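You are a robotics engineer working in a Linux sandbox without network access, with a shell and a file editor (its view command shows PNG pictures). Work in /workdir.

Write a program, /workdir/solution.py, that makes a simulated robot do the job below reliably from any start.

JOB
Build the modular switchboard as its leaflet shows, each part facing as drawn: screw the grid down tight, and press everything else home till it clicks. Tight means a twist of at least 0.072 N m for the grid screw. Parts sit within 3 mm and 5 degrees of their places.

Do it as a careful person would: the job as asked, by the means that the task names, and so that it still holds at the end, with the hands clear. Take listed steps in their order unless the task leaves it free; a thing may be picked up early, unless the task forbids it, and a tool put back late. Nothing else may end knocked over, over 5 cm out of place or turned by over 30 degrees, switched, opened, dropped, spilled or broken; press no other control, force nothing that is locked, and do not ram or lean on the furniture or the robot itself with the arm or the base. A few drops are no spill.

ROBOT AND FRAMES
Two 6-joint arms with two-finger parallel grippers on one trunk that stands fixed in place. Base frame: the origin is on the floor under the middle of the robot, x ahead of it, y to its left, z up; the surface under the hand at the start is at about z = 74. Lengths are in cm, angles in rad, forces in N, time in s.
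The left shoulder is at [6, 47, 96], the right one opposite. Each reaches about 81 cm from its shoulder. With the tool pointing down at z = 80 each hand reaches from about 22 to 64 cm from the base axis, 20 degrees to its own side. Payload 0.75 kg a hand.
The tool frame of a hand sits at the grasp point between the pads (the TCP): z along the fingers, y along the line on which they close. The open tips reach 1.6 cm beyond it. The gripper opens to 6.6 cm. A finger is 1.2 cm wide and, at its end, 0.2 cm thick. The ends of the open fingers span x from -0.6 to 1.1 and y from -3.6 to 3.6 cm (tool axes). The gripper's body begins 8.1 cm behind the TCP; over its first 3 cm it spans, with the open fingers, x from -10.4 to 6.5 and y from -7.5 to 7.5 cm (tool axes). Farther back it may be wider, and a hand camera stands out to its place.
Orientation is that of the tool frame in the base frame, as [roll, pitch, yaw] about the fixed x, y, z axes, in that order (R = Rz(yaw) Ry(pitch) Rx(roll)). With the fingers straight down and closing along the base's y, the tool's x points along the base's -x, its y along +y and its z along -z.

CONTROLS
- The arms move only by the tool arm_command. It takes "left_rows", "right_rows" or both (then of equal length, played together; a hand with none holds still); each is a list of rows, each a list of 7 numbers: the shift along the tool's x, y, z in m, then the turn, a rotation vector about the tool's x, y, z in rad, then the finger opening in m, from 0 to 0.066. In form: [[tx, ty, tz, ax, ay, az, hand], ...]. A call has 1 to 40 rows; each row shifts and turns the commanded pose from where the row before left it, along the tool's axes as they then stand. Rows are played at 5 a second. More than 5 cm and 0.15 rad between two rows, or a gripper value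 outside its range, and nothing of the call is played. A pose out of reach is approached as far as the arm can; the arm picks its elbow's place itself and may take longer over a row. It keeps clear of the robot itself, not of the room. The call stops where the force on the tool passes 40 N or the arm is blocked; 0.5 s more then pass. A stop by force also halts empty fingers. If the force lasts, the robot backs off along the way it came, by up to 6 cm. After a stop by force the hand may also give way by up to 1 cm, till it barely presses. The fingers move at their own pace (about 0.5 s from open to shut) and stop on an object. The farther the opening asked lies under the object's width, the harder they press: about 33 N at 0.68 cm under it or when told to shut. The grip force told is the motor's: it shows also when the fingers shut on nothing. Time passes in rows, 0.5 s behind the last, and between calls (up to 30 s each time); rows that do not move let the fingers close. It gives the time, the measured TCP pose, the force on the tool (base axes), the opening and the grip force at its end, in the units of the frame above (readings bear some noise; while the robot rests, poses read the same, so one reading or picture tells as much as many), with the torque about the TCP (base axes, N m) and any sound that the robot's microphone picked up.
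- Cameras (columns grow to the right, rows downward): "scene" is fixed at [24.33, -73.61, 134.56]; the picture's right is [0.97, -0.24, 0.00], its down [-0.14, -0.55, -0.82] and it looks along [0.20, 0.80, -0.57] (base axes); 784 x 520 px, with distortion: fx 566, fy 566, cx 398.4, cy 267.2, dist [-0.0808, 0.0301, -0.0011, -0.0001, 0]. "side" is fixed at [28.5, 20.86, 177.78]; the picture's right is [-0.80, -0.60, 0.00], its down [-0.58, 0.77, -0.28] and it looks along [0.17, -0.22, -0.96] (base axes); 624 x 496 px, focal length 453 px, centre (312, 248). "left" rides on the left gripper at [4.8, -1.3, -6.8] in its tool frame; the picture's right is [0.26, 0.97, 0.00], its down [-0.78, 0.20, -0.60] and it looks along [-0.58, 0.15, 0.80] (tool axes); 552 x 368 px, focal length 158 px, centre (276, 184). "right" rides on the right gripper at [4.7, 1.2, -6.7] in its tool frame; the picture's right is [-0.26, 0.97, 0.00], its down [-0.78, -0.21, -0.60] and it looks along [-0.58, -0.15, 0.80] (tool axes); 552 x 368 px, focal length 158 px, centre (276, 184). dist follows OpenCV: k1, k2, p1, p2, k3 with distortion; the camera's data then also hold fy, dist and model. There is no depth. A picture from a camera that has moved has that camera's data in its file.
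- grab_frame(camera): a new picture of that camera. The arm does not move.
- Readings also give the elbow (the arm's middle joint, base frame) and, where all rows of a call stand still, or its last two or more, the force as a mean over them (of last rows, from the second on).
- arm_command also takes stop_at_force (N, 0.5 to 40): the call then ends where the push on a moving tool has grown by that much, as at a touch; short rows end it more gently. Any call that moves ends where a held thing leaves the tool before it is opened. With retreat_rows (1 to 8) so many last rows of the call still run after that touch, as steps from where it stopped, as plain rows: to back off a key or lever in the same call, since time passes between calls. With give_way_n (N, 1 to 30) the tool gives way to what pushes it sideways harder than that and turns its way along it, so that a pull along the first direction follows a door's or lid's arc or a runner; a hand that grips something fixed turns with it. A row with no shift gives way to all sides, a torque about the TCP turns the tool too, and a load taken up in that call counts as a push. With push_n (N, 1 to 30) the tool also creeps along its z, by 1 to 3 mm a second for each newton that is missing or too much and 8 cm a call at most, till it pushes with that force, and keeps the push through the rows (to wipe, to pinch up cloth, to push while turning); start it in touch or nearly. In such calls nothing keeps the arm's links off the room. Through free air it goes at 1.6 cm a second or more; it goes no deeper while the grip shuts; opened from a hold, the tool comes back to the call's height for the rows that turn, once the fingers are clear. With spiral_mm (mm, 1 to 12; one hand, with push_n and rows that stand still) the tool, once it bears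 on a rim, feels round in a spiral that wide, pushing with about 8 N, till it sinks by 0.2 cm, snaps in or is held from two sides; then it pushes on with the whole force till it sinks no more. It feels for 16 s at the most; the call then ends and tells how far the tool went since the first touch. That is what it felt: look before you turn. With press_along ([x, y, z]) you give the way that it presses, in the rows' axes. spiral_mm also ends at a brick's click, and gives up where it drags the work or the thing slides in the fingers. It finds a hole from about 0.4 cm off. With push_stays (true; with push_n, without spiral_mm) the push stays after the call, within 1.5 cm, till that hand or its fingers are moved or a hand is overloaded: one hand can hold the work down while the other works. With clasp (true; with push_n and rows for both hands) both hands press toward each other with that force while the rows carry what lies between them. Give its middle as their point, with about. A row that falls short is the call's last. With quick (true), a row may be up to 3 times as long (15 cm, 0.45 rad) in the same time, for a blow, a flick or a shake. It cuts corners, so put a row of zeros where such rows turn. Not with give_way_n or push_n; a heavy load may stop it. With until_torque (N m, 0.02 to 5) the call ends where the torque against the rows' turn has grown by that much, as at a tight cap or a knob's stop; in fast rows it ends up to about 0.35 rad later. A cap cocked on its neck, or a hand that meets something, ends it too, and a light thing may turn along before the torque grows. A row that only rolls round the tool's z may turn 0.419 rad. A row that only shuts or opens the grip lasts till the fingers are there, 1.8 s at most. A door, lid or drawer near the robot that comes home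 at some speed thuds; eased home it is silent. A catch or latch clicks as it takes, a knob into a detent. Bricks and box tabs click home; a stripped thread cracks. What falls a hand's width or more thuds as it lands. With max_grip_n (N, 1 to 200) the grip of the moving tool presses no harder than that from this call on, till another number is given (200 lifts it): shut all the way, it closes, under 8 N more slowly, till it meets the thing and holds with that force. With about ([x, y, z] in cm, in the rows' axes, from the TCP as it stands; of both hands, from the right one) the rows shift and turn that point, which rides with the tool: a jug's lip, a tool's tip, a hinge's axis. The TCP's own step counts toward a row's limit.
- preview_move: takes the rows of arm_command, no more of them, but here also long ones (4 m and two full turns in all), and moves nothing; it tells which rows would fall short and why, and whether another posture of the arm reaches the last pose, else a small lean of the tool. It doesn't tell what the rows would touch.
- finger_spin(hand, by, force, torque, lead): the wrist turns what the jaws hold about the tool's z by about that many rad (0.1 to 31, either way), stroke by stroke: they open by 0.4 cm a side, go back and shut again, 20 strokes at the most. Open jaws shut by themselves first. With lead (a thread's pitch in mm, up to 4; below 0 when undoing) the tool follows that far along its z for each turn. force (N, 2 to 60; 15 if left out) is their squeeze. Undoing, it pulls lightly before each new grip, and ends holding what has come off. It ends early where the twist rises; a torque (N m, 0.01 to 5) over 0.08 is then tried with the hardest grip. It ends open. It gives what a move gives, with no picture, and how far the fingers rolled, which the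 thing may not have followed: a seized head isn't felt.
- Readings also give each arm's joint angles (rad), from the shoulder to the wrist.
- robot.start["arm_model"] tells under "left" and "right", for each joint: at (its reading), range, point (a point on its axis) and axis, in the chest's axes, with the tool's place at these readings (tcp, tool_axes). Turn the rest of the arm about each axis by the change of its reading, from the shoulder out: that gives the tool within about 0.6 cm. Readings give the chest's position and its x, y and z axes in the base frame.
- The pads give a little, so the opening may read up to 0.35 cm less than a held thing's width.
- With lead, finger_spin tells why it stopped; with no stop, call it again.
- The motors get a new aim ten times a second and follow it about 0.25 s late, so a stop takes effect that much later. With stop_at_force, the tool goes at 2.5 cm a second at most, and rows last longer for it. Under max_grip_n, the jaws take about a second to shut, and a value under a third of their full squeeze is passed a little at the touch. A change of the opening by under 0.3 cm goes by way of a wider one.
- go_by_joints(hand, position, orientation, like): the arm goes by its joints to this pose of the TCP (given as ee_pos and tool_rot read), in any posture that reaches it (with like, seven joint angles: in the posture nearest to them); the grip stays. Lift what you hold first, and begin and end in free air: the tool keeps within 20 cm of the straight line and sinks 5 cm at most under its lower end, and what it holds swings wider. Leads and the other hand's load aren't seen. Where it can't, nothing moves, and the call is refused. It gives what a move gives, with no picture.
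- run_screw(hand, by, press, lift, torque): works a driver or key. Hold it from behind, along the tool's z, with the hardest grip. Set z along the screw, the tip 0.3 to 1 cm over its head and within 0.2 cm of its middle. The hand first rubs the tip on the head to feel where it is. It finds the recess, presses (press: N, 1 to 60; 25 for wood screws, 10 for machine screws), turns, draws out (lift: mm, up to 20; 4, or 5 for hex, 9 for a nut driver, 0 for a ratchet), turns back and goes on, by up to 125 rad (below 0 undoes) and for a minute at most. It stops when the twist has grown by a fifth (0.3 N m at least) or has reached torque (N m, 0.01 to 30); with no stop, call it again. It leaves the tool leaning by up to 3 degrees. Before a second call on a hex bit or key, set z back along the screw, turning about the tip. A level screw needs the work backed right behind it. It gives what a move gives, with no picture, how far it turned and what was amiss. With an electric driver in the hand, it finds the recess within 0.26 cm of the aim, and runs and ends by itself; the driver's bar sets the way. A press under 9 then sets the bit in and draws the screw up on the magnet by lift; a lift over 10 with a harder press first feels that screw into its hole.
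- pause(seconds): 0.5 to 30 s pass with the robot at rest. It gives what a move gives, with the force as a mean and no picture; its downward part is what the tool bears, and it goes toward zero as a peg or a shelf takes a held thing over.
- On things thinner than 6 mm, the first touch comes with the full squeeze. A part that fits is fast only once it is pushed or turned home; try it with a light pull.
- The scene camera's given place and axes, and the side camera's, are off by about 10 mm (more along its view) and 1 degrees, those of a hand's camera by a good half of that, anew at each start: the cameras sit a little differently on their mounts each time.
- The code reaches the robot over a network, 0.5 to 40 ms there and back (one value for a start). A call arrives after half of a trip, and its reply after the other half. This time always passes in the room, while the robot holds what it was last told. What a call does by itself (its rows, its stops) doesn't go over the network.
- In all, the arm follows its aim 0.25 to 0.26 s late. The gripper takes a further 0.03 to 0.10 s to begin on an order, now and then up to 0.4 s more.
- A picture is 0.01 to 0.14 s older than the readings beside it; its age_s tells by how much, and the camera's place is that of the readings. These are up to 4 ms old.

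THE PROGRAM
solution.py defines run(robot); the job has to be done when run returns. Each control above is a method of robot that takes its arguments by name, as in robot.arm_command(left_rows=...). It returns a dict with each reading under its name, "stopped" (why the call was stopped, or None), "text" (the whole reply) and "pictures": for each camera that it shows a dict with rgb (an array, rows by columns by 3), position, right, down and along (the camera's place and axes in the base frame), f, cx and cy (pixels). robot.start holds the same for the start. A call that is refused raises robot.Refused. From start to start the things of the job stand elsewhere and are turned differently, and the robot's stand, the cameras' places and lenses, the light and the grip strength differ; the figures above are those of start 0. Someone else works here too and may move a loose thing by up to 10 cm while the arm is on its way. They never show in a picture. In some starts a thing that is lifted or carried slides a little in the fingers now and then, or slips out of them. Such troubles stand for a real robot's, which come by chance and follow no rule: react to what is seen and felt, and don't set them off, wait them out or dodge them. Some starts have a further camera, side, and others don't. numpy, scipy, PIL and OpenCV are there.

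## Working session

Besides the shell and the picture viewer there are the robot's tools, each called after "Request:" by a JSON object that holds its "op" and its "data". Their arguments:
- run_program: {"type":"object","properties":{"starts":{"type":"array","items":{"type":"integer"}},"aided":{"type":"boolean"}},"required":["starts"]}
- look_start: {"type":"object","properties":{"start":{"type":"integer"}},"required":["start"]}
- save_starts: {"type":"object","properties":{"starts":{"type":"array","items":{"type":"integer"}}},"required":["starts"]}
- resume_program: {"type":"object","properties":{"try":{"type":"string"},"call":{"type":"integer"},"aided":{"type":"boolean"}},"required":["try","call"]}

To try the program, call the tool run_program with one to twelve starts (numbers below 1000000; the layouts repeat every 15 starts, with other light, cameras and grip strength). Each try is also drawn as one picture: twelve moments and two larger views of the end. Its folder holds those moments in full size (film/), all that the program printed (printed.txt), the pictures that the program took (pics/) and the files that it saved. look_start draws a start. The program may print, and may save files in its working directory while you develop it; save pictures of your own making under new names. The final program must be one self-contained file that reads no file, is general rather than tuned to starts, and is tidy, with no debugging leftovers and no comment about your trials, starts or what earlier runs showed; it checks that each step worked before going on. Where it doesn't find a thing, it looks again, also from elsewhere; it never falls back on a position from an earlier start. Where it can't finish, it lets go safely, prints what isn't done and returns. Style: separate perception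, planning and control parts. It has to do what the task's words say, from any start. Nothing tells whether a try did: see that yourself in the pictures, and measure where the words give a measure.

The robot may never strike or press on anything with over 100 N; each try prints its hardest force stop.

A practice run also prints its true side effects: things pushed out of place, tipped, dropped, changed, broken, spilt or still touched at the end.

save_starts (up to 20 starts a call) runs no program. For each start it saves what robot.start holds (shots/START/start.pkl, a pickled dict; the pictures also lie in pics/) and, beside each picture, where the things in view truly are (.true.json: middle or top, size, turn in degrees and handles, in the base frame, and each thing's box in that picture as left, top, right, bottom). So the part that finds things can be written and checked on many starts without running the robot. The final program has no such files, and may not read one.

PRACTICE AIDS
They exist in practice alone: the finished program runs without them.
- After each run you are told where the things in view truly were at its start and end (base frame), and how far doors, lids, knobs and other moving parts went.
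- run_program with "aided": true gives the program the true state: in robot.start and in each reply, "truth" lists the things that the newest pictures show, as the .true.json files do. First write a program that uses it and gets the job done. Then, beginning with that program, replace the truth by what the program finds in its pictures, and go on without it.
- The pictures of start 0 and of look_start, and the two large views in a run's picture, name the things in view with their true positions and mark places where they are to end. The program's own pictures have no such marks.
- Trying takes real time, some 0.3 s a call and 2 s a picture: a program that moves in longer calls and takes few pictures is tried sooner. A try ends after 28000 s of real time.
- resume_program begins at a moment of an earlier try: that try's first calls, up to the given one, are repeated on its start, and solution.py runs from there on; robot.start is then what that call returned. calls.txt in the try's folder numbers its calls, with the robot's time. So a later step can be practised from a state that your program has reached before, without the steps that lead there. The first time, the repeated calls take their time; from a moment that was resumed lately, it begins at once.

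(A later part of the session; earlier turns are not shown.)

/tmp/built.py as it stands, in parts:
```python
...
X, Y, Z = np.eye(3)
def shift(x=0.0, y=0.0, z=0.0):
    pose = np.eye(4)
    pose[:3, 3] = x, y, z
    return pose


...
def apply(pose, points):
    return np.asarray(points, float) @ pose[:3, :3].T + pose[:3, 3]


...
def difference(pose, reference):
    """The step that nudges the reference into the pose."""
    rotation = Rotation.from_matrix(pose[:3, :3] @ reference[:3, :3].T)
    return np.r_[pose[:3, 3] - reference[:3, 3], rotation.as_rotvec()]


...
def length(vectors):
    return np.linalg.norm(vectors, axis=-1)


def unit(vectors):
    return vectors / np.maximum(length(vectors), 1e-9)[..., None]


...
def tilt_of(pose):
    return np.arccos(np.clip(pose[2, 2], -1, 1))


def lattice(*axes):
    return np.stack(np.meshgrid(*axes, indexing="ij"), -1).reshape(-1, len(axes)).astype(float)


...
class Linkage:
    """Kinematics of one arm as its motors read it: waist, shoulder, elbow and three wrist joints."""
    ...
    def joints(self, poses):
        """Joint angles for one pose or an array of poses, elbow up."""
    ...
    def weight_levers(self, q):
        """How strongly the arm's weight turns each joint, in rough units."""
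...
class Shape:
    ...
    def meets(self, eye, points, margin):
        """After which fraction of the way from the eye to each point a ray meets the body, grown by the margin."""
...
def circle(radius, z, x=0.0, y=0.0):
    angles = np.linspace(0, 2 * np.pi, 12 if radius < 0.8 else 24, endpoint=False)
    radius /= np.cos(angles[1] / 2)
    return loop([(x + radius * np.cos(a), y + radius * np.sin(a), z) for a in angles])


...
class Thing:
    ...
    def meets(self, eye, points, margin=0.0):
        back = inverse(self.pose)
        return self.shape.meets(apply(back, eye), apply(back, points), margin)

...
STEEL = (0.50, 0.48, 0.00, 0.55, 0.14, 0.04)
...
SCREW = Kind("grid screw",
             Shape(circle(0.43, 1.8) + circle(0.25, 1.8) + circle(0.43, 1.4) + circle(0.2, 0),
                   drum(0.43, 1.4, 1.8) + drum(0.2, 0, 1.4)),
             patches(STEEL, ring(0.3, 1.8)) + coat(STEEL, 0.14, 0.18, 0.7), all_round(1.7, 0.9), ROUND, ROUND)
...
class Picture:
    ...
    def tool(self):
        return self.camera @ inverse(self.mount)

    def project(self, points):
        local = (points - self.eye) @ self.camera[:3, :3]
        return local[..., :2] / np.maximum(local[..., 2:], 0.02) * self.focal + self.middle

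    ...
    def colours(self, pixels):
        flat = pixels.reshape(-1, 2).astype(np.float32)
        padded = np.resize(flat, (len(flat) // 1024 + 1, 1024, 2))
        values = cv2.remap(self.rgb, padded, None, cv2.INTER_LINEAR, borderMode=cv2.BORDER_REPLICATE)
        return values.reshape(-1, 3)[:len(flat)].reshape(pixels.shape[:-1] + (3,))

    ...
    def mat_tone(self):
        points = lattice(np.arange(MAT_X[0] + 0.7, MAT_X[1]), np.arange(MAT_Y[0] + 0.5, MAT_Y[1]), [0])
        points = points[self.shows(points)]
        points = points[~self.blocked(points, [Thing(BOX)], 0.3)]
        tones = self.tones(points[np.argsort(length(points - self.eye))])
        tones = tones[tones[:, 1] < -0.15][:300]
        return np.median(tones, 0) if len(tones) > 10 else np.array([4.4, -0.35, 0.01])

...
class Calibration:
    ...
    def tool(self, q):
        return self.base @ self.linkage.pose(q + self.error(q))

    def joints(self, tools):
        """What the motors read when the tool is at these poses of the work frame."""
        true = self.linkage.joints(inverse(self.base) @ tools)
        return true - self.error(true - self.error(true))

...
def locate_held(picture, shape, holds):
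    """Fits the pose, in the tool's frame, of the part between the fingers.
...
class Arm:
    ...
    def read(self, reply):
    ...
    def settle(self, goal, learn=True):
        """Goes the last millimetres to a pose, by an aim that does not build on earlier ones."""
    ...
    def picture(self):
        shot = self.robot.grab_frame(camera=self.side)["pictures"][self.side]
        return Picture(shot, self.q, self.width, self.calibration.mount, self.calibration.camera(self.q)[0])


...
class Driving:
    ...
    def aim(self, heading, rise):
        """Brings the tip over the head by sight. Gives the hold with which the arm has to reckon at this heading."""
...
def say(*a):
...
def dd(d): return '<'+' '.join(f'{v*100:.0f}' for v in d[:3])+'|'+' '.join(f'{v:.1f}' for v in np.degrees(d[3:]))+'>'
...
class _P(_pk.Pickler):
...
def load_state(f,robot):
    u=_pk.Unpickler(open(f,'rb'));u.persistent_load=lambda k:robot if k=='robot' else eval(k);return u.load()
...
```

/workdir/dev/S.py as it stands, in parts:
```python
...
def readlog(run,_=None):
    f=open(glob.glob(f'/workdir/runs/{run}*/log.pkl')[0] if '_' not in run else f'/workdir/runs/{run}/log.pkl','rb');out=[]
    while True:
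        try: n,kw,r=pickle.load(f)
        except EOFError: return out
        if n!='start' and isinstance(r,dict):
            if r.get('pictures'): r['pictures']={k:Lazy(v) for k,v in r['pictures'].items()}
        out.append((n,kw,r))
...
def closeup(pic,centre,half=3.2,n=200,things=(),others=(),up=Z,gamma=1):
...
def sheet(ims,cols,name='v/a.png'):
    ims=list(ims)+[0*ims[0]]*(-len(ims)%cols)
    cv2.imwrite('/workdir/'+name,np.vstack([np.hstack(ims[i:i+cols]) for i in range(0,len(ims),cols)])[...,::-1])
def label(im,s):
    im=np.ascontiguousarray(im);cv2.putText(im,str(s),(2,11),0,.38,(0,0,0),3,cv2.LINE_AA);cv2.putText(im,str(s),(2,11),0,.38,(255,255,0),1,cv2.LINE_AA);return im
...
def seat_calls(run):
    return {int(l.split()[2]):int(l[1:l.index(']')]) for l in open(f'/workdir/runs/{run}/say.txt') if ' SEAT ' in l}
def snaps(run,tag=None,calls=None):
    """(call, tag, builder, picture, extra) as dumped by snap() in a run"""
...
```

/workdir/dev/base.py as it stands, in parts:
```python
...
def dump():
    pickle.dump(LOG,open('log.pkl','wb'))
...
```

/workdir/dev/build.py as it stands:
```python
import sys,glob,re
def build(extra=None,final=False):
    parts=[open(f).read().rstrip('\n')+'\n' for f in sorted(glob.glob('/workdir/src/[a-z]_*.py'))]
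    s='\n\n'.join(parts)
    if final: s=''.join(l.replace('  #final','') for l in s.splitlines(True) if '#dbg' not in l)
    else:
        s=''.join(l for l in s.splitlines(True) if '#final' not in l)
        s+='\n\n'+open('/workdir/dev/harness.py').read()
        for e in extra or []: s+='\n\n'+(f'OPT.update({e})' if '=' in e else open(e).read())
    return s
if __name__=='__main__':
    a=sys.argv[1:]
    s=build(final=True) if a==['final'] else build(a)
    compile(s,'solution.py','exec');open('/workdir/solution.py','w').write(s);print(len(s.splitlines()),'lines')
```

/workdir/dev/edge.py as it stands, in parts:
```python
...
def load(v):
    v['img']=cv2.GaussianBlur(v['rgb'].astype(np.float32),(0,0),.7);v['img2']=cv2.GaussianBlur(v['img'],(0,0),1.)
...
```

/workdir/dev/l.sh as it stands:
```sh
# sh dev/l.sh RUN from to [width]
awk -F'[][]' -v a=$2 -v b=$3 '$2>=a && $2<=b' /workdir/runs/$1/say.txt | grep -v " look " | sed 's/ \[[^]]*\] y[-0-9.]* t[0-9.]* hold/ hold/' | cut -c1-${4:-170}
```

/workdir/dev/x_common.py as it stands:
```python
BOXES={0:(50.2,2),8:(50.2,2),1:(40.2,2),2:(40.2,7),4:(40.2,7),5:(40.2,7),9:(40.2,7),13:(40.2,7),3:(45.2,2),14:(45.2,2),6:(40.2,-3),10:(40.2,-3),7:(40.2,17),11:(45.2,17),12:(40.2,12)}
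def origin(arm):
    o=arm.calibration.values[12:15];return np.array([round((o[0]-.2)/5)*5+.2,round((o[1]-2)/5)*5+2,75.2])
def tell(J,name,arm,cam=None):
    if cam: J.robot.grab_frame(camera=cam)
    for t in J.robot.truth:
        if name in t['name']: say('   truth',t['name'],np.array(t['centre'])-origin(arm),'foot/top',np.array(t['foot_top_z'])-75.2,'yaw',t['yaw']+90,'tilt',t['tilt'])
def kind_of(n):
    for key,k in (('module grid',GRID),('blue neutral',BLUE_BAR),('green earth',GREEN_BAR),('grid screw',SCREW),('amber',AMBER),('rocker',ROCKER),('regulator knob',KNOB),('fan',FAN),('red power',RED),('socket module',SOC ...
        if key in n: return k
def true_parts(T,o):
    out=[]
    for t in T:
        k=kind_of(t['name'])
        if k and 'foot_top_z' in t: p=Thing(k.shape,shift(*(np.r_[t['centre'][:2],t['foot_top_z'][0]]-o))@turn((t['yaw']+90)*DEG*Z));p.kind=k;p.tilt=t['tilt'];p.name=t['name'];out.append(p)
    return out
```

```bash
cd /workdir && sh dev/l.sh 064_start72 441 500 130 | cut -c1-130; grep -n "^def \|^class " dev/S.py; sed -n '/^def closeup/,/^def [^c]/p' dev/S.py | head -20;  sed -n '/^def snaps/,/^def [^s]/p' dev/S.py | head -20
```

```text
[441] PLAN grid screw [ 6.86 -21.93 -0.01] y-0.0 t0.0 right 3.63 True tool [ 6.94 -21.88 2.86] y30.0 t12.0 [0.05 -8.92 6.53] y60.0
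[446] confirm grid screw 0.91 <-3 -2 -0|0.0 -0.1 -0.0> 0.0
[450] confirm grid screw 0.9 <3 3 -0|0.0 -0.0 -0.0> 0.0
[452] at <1 -1 -5|0.0 -0.1 0.1> [-4.8 -4.6 1.1]
[455] held 30 45 <-0 14 -1|-5.4 -0.1 -0.0> w 0.78
[459] align 2.4 0.49 <-11 -20 195|-0.6 -1.3 0.0> box 267 292 hold 26 45 <1 -21 0|6.7 -0.1 -0.0> -0.06
[462] align 2.4 0.07 <-0 -7 -12|0.1 -0.0 -0.0> box 281 294 hold 26 45 <1 -21 0|6.7 -0.1 -0.0> -0.06
[463] align 1.82 0.11 <-1 -11 45|0.0 0.1 0.0> box 302 324 hold 26 45 <1 -21 0|6.7 -0.1 -0.0> -0.06
[468] align 1.82 0.15 <-4 -15 -8|-0.2 -0.0 0.0> box 290 312 hold 26 45 <1 -21 0|6.7 -0.1 -0.0> -0.06
[473] align 1.82 0.07 <-4 7 2|0.0 -0.2 -0.0> box 316 327 hold 26 45 <1 -21 0|6.7 -0.1 -0.0> -0.06
[477] lower 0.85 <35 17 143|0.5 -0.5 -0.2> [-5. -7.5 5.8]
[482] align 2.4 0.49 <1 -21 194|-0.6 -1.4 0.0> box 307 322 hold 28 45 <-0 -0 -1|-6.2 0.6 -28.8> -0.07
[485] align 2.4 0.13 <6 -13 -18|-0.2 0.1 0.0> box 303 324 hold 28 45 <-0 -0 -1|-6.2 0.6 -28.8> -0.07
[487] lower 0.9 <14 14 138|0.4 -0.2 -0.1> [0.7 1.4 7.7]
[489] align 1.82 0.86 <86 20 12|0.5 -0.2 -0.0> box 347 351 hold 28 45 <-0 -0 -1|-6.2 0.6 -28.8> -0.09
[492] align 1.82 0.03 <2 2 12|0.0 0.2 0.0> box 306 322 hold 28 45 <-0 -0 -1|-6.2 0.6 -28.8> -0.09
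[493] lower 0.85 <34 -1 141|0.2 -0.3 -0.2> [-0.9 -3.4 8.4]
[497] lower 0.85 <21 13 142|0.7 -0.3 -0.1> [0.8 -0.3 10.2]
7:class Lazy(dict):
11:def readlog(run,_=None):
19:def overlay(pic,things,others=(),sc=2,fingers=False):
25:def P4(p,R):
28:class Stub:
30:def replay(run,n=None,cal=None):
44:def fitdims(make,dims,groups,reaches=(3,2,2),sig=.15):
67:def zoom(pic,things,centre,half=45,sc=4,others=(),gamma=1):
74:def set5(ks=range(6)):
80:def all_true(n):
86:def views_of(P,kind,far=18):
96:def survey(n):
103:def closeup(pic,centre,half=3.2,n=200,things=(),others=(),up=Z,gamma=1):
112:def sheet(ims,cols,name='v/a.png'):
115:def label(im,s):
117:def fitted(n):
122:def all_views(kind,far=20,sets=SETS,cache={}):
134:def mosaic(P,z,xs=(-16,22),ys=(-43,42),c=.1):
142:def builder(n):
148:class Done(Exception): pass
149:class Replayer(Recorder):
161:def seat_calls(run):
163:def snaps(run,tag=None,calls=None):
173:def helds(kind=None):
178:def cal_pictures(LG,side):
def closeup(pic,centre,half=3.2,n=200,things=(),others=(),up=Z,gamma=1):
    a=unit(np.array(centre,float)-pic.eye);r=unit(np.cross(a,up+[1e-3,0,0]));d=np.cross(a,r);D=length(centre-pic.eye)
    g=lattice(*[np.linspace(-half,half,n)]*2);px=pic.project(centre+g[:,:1]*d+g[:,1:]*r).reshape(n,n,2).astype(np.float32)
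    im=cv2.remap(pic.raw if hasattr(pic,'raw') else np.clip(pic.rgb,0,255).astype(np.uint8),px,None,cv2.INTER_CUBIC)
    if gamma!=1: im=(255*(im/255.)**gamma).astype(np.uint8)
    for t in things:
        q=edge_points(pic,t,[o for o in (*things,*others) if o is not t],2)[0]-pic.eye
        for v in (np.c_[q@r,q@d]/(q@a)[:,None]*D/half+1)*(n-1)/2: cv2.circle(im,tuple(np.round(v*16).astype(int)),10,(0,255,255),-1,cv2.LINE_AA,4)
    return im
def sheet(ims,cols,name='v/a.png'):
def snaps(run,tag=None,calls=None):
    """(call, tag, builder, picture, extra) as dumped by snap() in a run"""
    LG=readlog(run);f=open(f'/workdir/runs/{run}/snaps.pkl','rb')
    while True:
        try: i,t,blob=pickle.load(f)
        except EOFError: return
        if (tag and t!=tag) or (calls is not None and i not in calls): continue
        R=Replayer(LG,i-1);u=pickle.Unpickler(io.BytesIO(blob));u.persistent_load=lambda k:R if k=='robot' else None if k=='none' else eval(k);J,x=u.load()
        p=J.arm.picture();p.raw=LG[i][2]['pictures'][J.arm.side]['rgb'];p.truth=R.truth;p.origin=origin(J.arm);R.i-=1
        yield i,t,J,p,x
def helds(kind=None):
```

```bash
cd /workdir && cat > dev/t30.py <<'E'
from dev.S import *
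import sys
ims=[]
for a in sys.argv[1:]:
    run,calls=a.split(':');run=glob.glob(f'runs/{run.split("_")[0]}_start{run.split("_")[1]}*')[0][5:]
    for i,t,J,p,x in snaps(run,None,[int(c) for c in calls.split(',')]):
        A=J.arm;s=Thing(A.load.shape,p.tool@A.load.pose)
        if t=='hold': s.pose=p.tool@locate_held(p,A.load.shape,A.holds)[0].pose
        c=apply(s.pose,0.7*Z)
        ims+=[label(closeup(p,c,1.5,220),f'{run[-2:]}:{i}{t}'),closeup(p,c,1.5,220,[s])]
sheet(ims,6)
E
python3 -m dev.t30 064_72:455,458,463,473,481,492 064_60:369,372,380 2>&1 | tail -3
```

```text
(no output)
```

View /workdir/v/a.png

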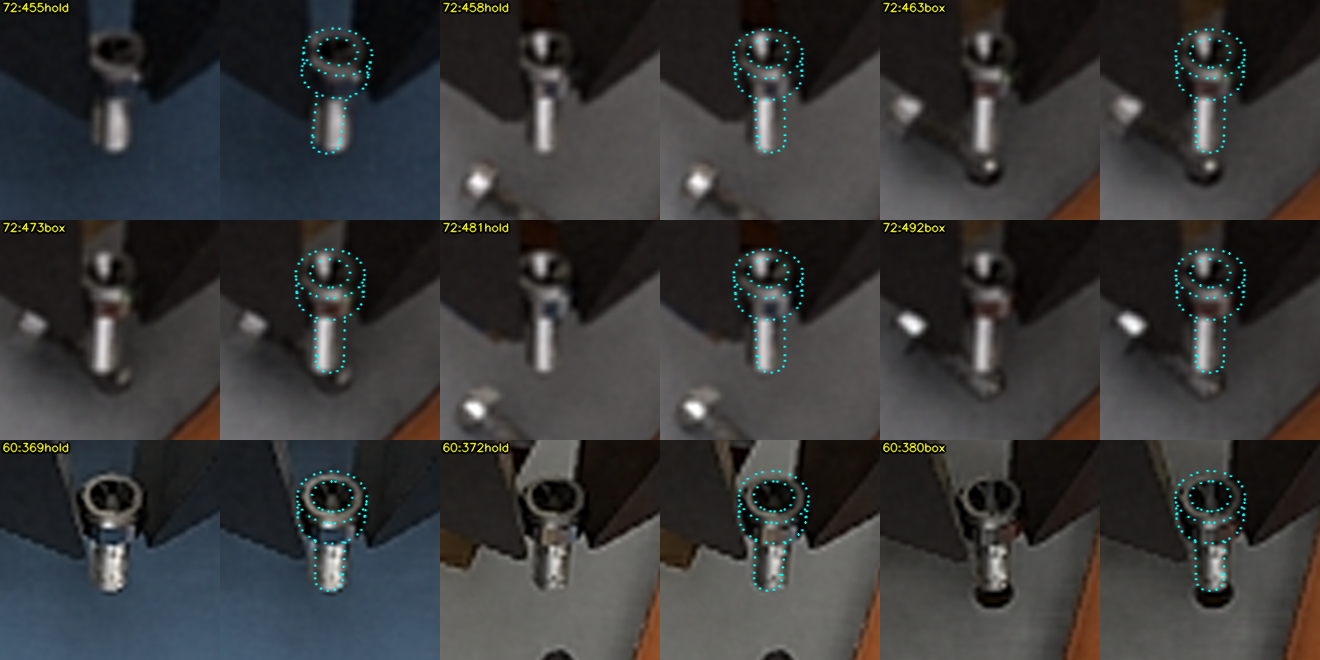

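```bash
cd /workdir && cat > dev/t31.py <<'E'
from dev.S import *
import sys
out=[]
for d in sorted(glob.glob('runs/057_*')+glob.glob('runs/064_*')):
    run=d[5:];L=open(d+'/say.txt').read().split('\n');calls=[];on=0
    for l in L:
        if 'PLAN' in l: on=2*('grid screw' in l and ' True ' in l);c0=int(l[1:l.index(']')])
        if on and ' lower ' in l: calls.append((c0,int(l[1:l.index(']')])));on=0
    S=list(snaps(run,None,{c for a,b in calls[:4] for c in range(a,b)}))
    for a,b in calls[:4]:
        g=[s for s in S if a<=s[0]<b and s[2].arm.load]
        h=[s for s in g if s[1]=='hold'];i,t,J,p,x=g[-1];A=J.arm
        T=[t for t in p.truth if t['name']=='grid screw' and t['centre'][2]>80.3]
        est=p.tool@A.load.pose;nom=p.tool@A.purchase
        print(run[-2:],i,'true',[t.get('tilt') for t in T],'est %.1f nom %.1f'%(np.degrees(tilt_of(est)),np.degrees(tilt_of(nom))),dd(difference(A.load.pose,A.purchase)),A.width)
        out.append((run,[(s[0],s[1],s[2].arm.load.pose,s[2].arm.purchase,s[2].arm.holds,s[2].grid_play,s[3]) for s in (h[0],h[1],g[-1])]))
for r,ss in out:
    for s in ss: s[-1].rgb=np.uint8(np.clip(s[-1].rgb,0,255))
import dev.S as M
with open('/tmp/heldscrews.pkl','wb') as f: M._P(f).dump(out) if hasattr(M,'_P') else pickle.dump(out,f)
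E
time python3 -m dev.t31 2>&1 | tail -60
```

```text
45 405 true [2] est 0.2 nom 4.0 <-5 11 -5|22.5 3.9 117.9> 0.78
45 552 true [8] est 0.3 nom 7.1 <9 -23 6|-11.4 2.1 -27.4> 0.78
48 311 true [5] est 0.3 nom 6.3 <-4 17 -0|37.0 9.7 175.8> 0.77
48 424 true [1] est 0.2 nom 3.7 <10 -14 -2|3.8 0.1 -1.6> 0.77
50 273 true [3] est 0.2 nom 0.5 <-2 1 -5|12.6 -0.3 58.3> 0.78
50 396 true [2] est 0.4 nom 2.3 <8 -6 -1|1.6 0.1 -1.7> 0.78
52 280 true [1] est 0.3 nom 0.6 <12 2 13|-0.4 -0.3 0.3> 0.8
52 423 true [1] est 0.2 nom 0.3 <-1 2 3|-12.5 0.1 -58.3> 0.8
53 288 true [1] est 0.1 nom 0.6 <-20 2 -17|-1.0 -0.2 -0.5> 0.78
54 265 true [5] est 0.2 nom 3.1 <-28 -11 31|2.8 -0.2 -0.6> 0.78
54 411 true [3] est 0.4 nom 4.1 <1 -11 -5|38.0 -1.9 45.7> 0.78
56 403 true [2] est 0.2 nom 4.4 <18 -11 3|10.1 -1.1 27.9> 0.78
57 278 true [2] est 0.3 nom 1.0 <-6 5 3|5.0 0.1 29.4> 0.78
57 520 true [3] est 0.3 nom 4.9 <7 13 -12|22.2 5.1 118.3> 0.78
58 264 true [4] est 0.3 nom 4.4 <-8 13 -5|2.2 1.0 30.1> 0.78
58 395 true [2] est 0.3 nom 2.9 <2 10 1|-22.3 -0.8 -20.4> 0.75
59 281 true [5] est 0.2 nom 5.7 <-7 16 -4|-5.3 0.2 1.3> 0.8
59 408 true [2] est 0.3 nom 5.2 <9 16 2|-4.6 -0.1 2.1> 0.8
60 380 true [1] est 0.2 nom 2.6 <-6 8 10|-2.6 -0.4 0.6> 0.78
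60 556 true [1] est 0.2 nom 2.5 <4 -5 3|-33.2 1.1 -49.6> 0.78
61 267 true [2] est 0.3 nom 3.2 <-4 -10 -3|31.8 -3.9 146.1> 0.8
61 400 true [5] est 0.1 nom 0.3 <-13 0 -3|-0.2 -0.1 0.2> 0.8
62 289 true [3] est 0.2 nom 0.6 <-16 -5 13|0.3 0.4 -0.3> 0.78
63 284 true [2] est 0.3 nom 1.6 <0 6 -2|-19.6 -1.4 -87.6> 0.77
63 406 true [0] est 0.3 nom 0.1 <-6 2 -4|0.4 -0.1 0.8> 0.77
66 274 true [1] est 0.0 nom 0.4 <-4 -2 -8|0.3 0.0 -0.4> 0.78
67 288 true [3] est 0.5 nom 0.1 <4 -1 7|0.5 0.4 0.1> 0.81
68 291 true [0] est 0.3 nom 1.0 <-9 4 -3|-1.3 -0.3 -0.6> 0.81
68 435 true [1] est 0.2 nom 0.5 <0 -2 3|45.7 -0.5 40.5> 0.78
70 269 true [2] est 0.3 nom 0.9 <5 2 -4|-1.2 -0.0 0.1> 0.8
70 385 true [4] est 0.5 nom 4.2 <-15 -18 32|-35.1 5.3 -114.2> 0.8
71 394 true [2] est 0.1 nom 0.6 <-2 3 -14|5.8 0.4 29.2> 0.78
71 529 true [4] est 0.3 nom 6.2 <-8 23 26|31.2 3.7 51.6> 0.81
72 280 true [1] est 0.2 nom 0.3 <-6 2 6|-24.9 0.2 -117.5> 0.8
72 473 true [3] est 0.1 nom 1.4 <2 -7 -7|7.4 -0.5 28.9> 0.78
72 759 true [1] est 0.5 nom 5.0 <2 -11 -3|10.5 -1.6 28.8> 0.76
real	0m13.030s
user	0m9.326s
sys	0m3.454s
```

```bash
cd /workdir && sed -n 8,58p src/c_perception.py; cat > dev/t32.py <<'E'
from dev.S import *
out=load_state('/tmp/heldscrews.pkl',None);ims=[]
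for run,ss in out[::2]:
    i,t,pose,pur,holds,gp,p=ss[0];s=Thing(SCREW.shape,p.tool@pur);c=apply(s.pose,0.7*Z)
    a=closeup(p,c,1.3,140).astype(np.float32);m=np.median(a[-25:].reshape(-1,3),0);k=m[2]/m[0]*np.exp(-.48)
    L=(a[...,2]-k*a[...,0])/(m[2]-k*m[0])
    ims+=[label(closeup(p,c,1.3,140,gamma=.7),f'{run[-2:]}:{i}'),np.repeat(np.uint8(np.clip(L*170+30,0,255))[...,None],3,2)]
    for im in ims[-2:]: im[::6,70]=(255,0,0)
sheet(ims,8)
E
python3 -m dev.t32 2>&1 | tail -3
```

```text
class Picture:
    """One picture of a hand camera, with the arm's state and the camera's pose in the work frame."""

    def __init__(self, shot, joints, opening, mount, camera):
        self.rgb = cv2.GaussianBlur(np.asarray(shot["rgb"], np.float32), (0, 0), 0.7)
        self.focal = shot["f"]
        self.middle = np.array([shot["cx"], shot["cy"]]) - 0.5
        self.size = np.array(self.rgb.shape[1::-1])
        self.joints, self.opening, self.mount, self.camera = joints, opening, mount, camera
        fingers = np.zeros(self.rgb.shape[:2], np.uint8)
        for corners in self.project(apply(self.tool, finger_corners(opening))):
            for piece in np.concatenate([corners[:-1], corners[1:]], 1):
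                cv2.fillConvexPoly(fingers, cv2.convexHull(np.round(piece).astype(np.int32)), 1)
        self.fingers = cv2.dilate(fingers, np.ones((9, 9), np.uint8)) > 0

    @property
    def eye(self):
        return self.camera[:3, 3]

    @property
    def tool(self):
        return self.camera @ inverse(self.mount)

    def project(self, points):
        local = (points - self.eye) @ self.camera[:3, :3]
        return local[..., :2] / np.maximum(local[..., 2:], 0.02) * self.focal + self.middle

    def shows(self, points):
        """Whether the points lie in the picture, and off the fingers or between them."""
        pixels, tool = self.project(points), self.tool
        inside = np.clip(pixels, 4, self.size - 5)
        between = (abs((points - tool[:3, 3]) @ tool[:3, :3]) < [4, self.opening / 2 + 0.25, 3]).all(-1)
        return (inside == pixels).all(-1) & (between | ~self.fingers[inside[..., 1].astype(int), inside[..., 0].astype(int)])

    def colours(self, pixels):
        flat = pixels.reshape(-1, 2).astype(np.float32)
        padded = np.resize(flat, (len(flat) // 1024 + 1, 1024, 2))
        values = cv2.remap(self.rgb, padded, None, cv2.INTER_LINEAR, borderMode=cv2.BORDER_REPLICATE)
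        return values.reshape(-1, 3)[:len(flat)].reshape(pixels.shape[:-1] + (3,))

    def tones(self, points):
        return np.log(self.colours(self.project(points)) + 8) @ TONES

    def mat_tone(self):
        points = lattice(np.arange(MAT_X[0] + 0.7, MAT_X[1]), np.arange(MAT_Y[0] + 0.5, MAT_Y[1]), [0])
        points = points[self.shows(points)]
        points = points[~self.blocked(points, [Thing(BOX)], 0.3)]
        tones = self.tones(points[np.argsort(length(points - self.eye))])
        tones = tones[tones[:, 1] < -0.15][:300]
        return np.median(tones, 0) if len(tones) > 10 else np.array([4.4, -0.35, 0.01])
```

View /workdir/v/a.png

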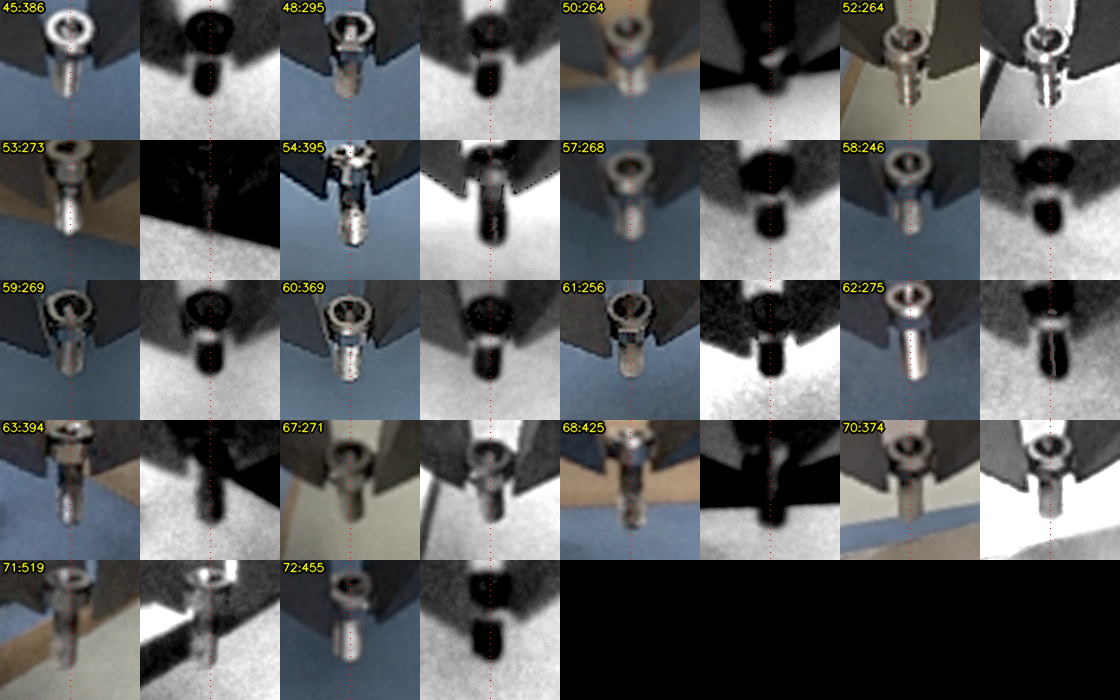

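```bash
cd /workdir && cat > dev/t33.py <<'E'
from dev.S import *
D=[]
for d in sorted(glob.glob('runs/064_*')):
    run=d[5:];LG=readlog(run);st=LG[0][2];K={s:Linkage(st,s) for s in ('left','right')}
    def Q(r,s):
        pose=shift(*r[s+'_ee_pos']);pose[:3,:3]=Rotation.from_euler('xyz',r[s+'_tool_rot']).as_matrix();K[s].posture=-1 if r[s+'_joint angles'][5]<0 else 1
        return K[s].joints(pose),pose
    last=st
    for i,(n,kw,r) in enumerate(LG):
        if n in('grab_frame','start') or isinstance(r,str): continue
        if n=='go_by_joints':
            s=kw['hand'];q0,p0=Q(last,s);q1,p1=Q(r,s);aim=np.delete(kw['like'],2)
            D.append(np.r_[int(run[-2:]),i,s=='left',q0,q1,aim,K[s].weight_levers(q1),length(p1[:3,3]-p0[:3,3]),r['clock']-last['clock']])
        last=r
np.save('/tmp/settle.npy',D);print(len(D))
E
python3 -m dev.t33; cat > /tmp/a.py <<'E'
import numpy as np
from PIL import Image
import cv2
D=np.load('/tmp/settle.npy');q0,q1,aim,lv=[D[:,3+6*k:9+6*k] for k in range(4)]
SAG=np.array([0,-11.2,-7.6,-7,-2.4,0])/1000
im=np.full((600,1350,3),255,np.uint8);cols=[(255,0,0),(0,160,0),(0,0,255),(200,120,0)]
for j in range(5):
  for row,runs in enumerate([(60,61,63,68),(66,70,71,72)]):
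    ox,oy=135+270*j,150+300*row
    for k in range(-10,11,5): cv2.line(im,(ox-130,oy+k*10),(ox+130,oy+k*10),(220,220,220));cv2.line(im,(ox+k*10,oy-140),(ox+k*10,oy+140),(220,220,220))
    for c,run in zip(cols,runs):
      m=(D[:,0]==run)&(D[:,2]==0)&(D[:,27]<1)
      for x,y in zip((q1-q0)[m,j],(aim-q1-SAG*lv)[m,j]):
        if abs(x)<.013 and abs(y)<.0145: cv2.circle(im,(int(ox+x*1e4),int(oy-y*1e4)),1,c,-1)
Image.fromarray(im).save('v/a.png');print(np.median(D[:,28]))
E
python3 - < /tmp/a.py
```

```text
5973
0.7000000000002728
```

View /workdir/v/a.png

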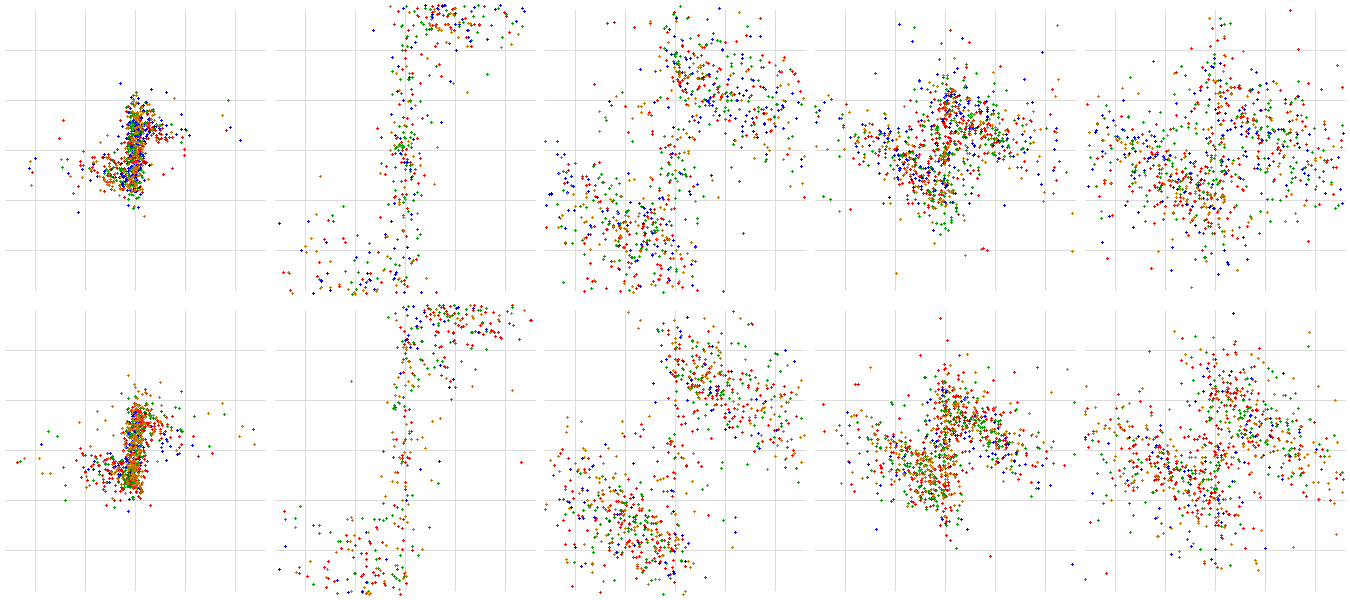

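```bash
cd /workdir && cat > /tmp/a.py <<'E'
import numpy as np
np.set_printoptions(precision=2,suppress=True,linewidth=200)
D=np.load('/tmp/settle.npy');q0,q1,aim,lv=[D[:,3+6*k:9+6*k]*s for k,s in zip(range(4),(1e3,1e3,1e3,1))]
SAG=np.array([0,-11.2,-7.6,-7,-2.4,0]);F=np.array([2,4.5,4,3.3,3.4,3.2])+np.array([0,5.7,4,0,2,0])*abs(lv)
u=aim-q0-SAG*lv;s=np.sign(u);x=u-s*F;y=q1-q0;act=(s*x>0.5);x=x*(s*x>0);e=y-x
for j in range(5):
    R=[];Y=[]
    for i in range(6,len(D)):
        if not act[i,j] or D[i,27]>.5 or abs(x[i,j])>12: continue
        same=[k for k in range(i-1,i-7,-1) if D[k,0]==D[i,0] and D[i,1]-D[k,1]<10 and act[k,j] and D[k,27]<.9 and abs(q1[k]-q1[i]).max()<60]
        a=[e[k,j] for k in same if s[k,j]==s[i,j]];b=[e[k,j] for k in same if s[k,j]!=s[i,j]]
        if D[i,1]-D[i-1,1]>2 or abs(q0[i]-q1[i-1]).max()>2: continue
        R.append([s[i,j],x[i,j],np.mean(a) if a else 0,np.mean(b) if b else 0,*(aim[i]-aim[i-1])[:5],*(x[i,:5]*(np.arange(5)!=j))]);Y.append(e[i,j])
    R=np.array(R);Y=np.array(Y);ok=abs(Y)<8;R,Y=R[ok],Y[ok]
    print(j,len(Y),'rms %.2f'%np.sqrt((Y**2).mean()),end=' | ')
    for n in (2,4,14):
        c=np.linalg.lstsq(R[:,:n],Y,rcond=None)[0];print('%.2f'%(Y-R[:,:n]@c).std(),c,end=' ')
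    print()
E
python3 - < /tmp/a.py
```

```text
0 804 rms 2.26 | 1.42 [-0.28 -0.51] 1.11 [-0.03 -0.24  0.6   0.22] 1.04 [ 0.03 -0.45  0.41  0.22  0.04 -0.    0.   -0.02  0.02 -0.   -0.01  0.01 -0.02 -0.01] 
1 738 rms 2.74 | 2.46 [ 0.64 -0.42] 2.33 [ 0.62 -0.27  0.31  0.2 ] 2.21 [ 1.05 -0.31  0.32  0.11  0.02 -0.04 -0.01 -0.05  0.02  0.02  0.   -0.05  0.04 -0.02] 
2 980 rms 3.74 | 3.58 [ 0.91 -0.28] 3.43 [ 0.92 -0.23  0.28  0.03] 3.22 [ 1.11 -0.35  0.06 -0.04 -0.07  0.02  0.04 -0.08  0.04 -0.01 -0.14  0.    0.08 -0.11] 
3 1107 rms 3.35 | 3.14 [ 1.01 -0.44] 2.91 [ 0.9  -0.31  0.39 -0.05] 2.89 [ 0.77 -0.35  0.34 -0.06 -0.03 -0.    0.01  0.06  0.01 -0.    0.01  0.01  0.    0.02] 
4 1180 rms 3.76 | 3.64 [ 0.76 -0.29] 3.51 [ 0.7  -0.23  0.28  0.01] 3.42 [ 0.72 -0.3   0.19 -0.03  0.   -0.01 -0.03 -0.03  0.03  0.08  0.03 -0.04  0.07  0.  ] 
```

```bash
cd /workdir && cat > /tmp/a.py <<'E'
from dev.ed import sub
sub('c','''def trace_blade(''','''def locate_tip(picture, screw):
    """Where the tip of a held screw shows against the blue mat, or None. Colour alone is used, as the steel gleams."""
    tip = screw.pose[:3, 3]
    aside = unit(np.cross(tip - picture.eye, screw.pose[:3, 2]))
    axes = 0.02 * np.array([aside, np.cross(unit(tip - picture.eye), aside)])
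    points = tip + lattice(*[np.arange(-40, 41)] * 2) @ axes
    red, _, blue = picture.colours(picture.project(points)).T
    steel = np.float32(red - np.exp(picture.mat_tone[1] + STEEL[1]) * blue).reshape(81, 81)
    outline = cv2.GaussianBlur(np.float32(screw.meets(picture.eye, points) < 2).reshape(81, 81), (0, 0), 4)
    _, mark, _, corner = cv2.minMaxLoc(cv2.matchTemplate(steel, outline[20:-20, 20:-20], cv2.TM_CCOEFF_NORMED))
    locate_tip.mark = mark  #dbg
    return tip + np.subtract(corner[::-1], 20) @ axes if mark > 0.85 else None


def trace_blade(''')
E
python3 - < /tmp/a.py; python3 dev/build.py; cat > dev/t32.py <<'E'
from dev.S import *
out=load_state('/tmp/heldscrews.pkl',None);ims=[]
for run,ss in out:
    i,t,pose,pur,holds,gp,p=ss[0];s=Thing(SCREW.shape,p.tool@pur);c=apply(s.pose,0.5*Z);p.rgb=np.float32(p.rgb)
    tip=locate_tip(p,s)
    if tip is not None: s.pose[:3,3]=tip
    ims+=[label(closeup(p,c,1.2,140,[s] if tip is not None else [],gamma=.7),f'{run[-2:]}:{i} {locate_tip.mark:.2f}')]
sheet(ims,9)
E
python3 -m dev.t32 2>&1 | tail -3
```

```text
3090 lines
```

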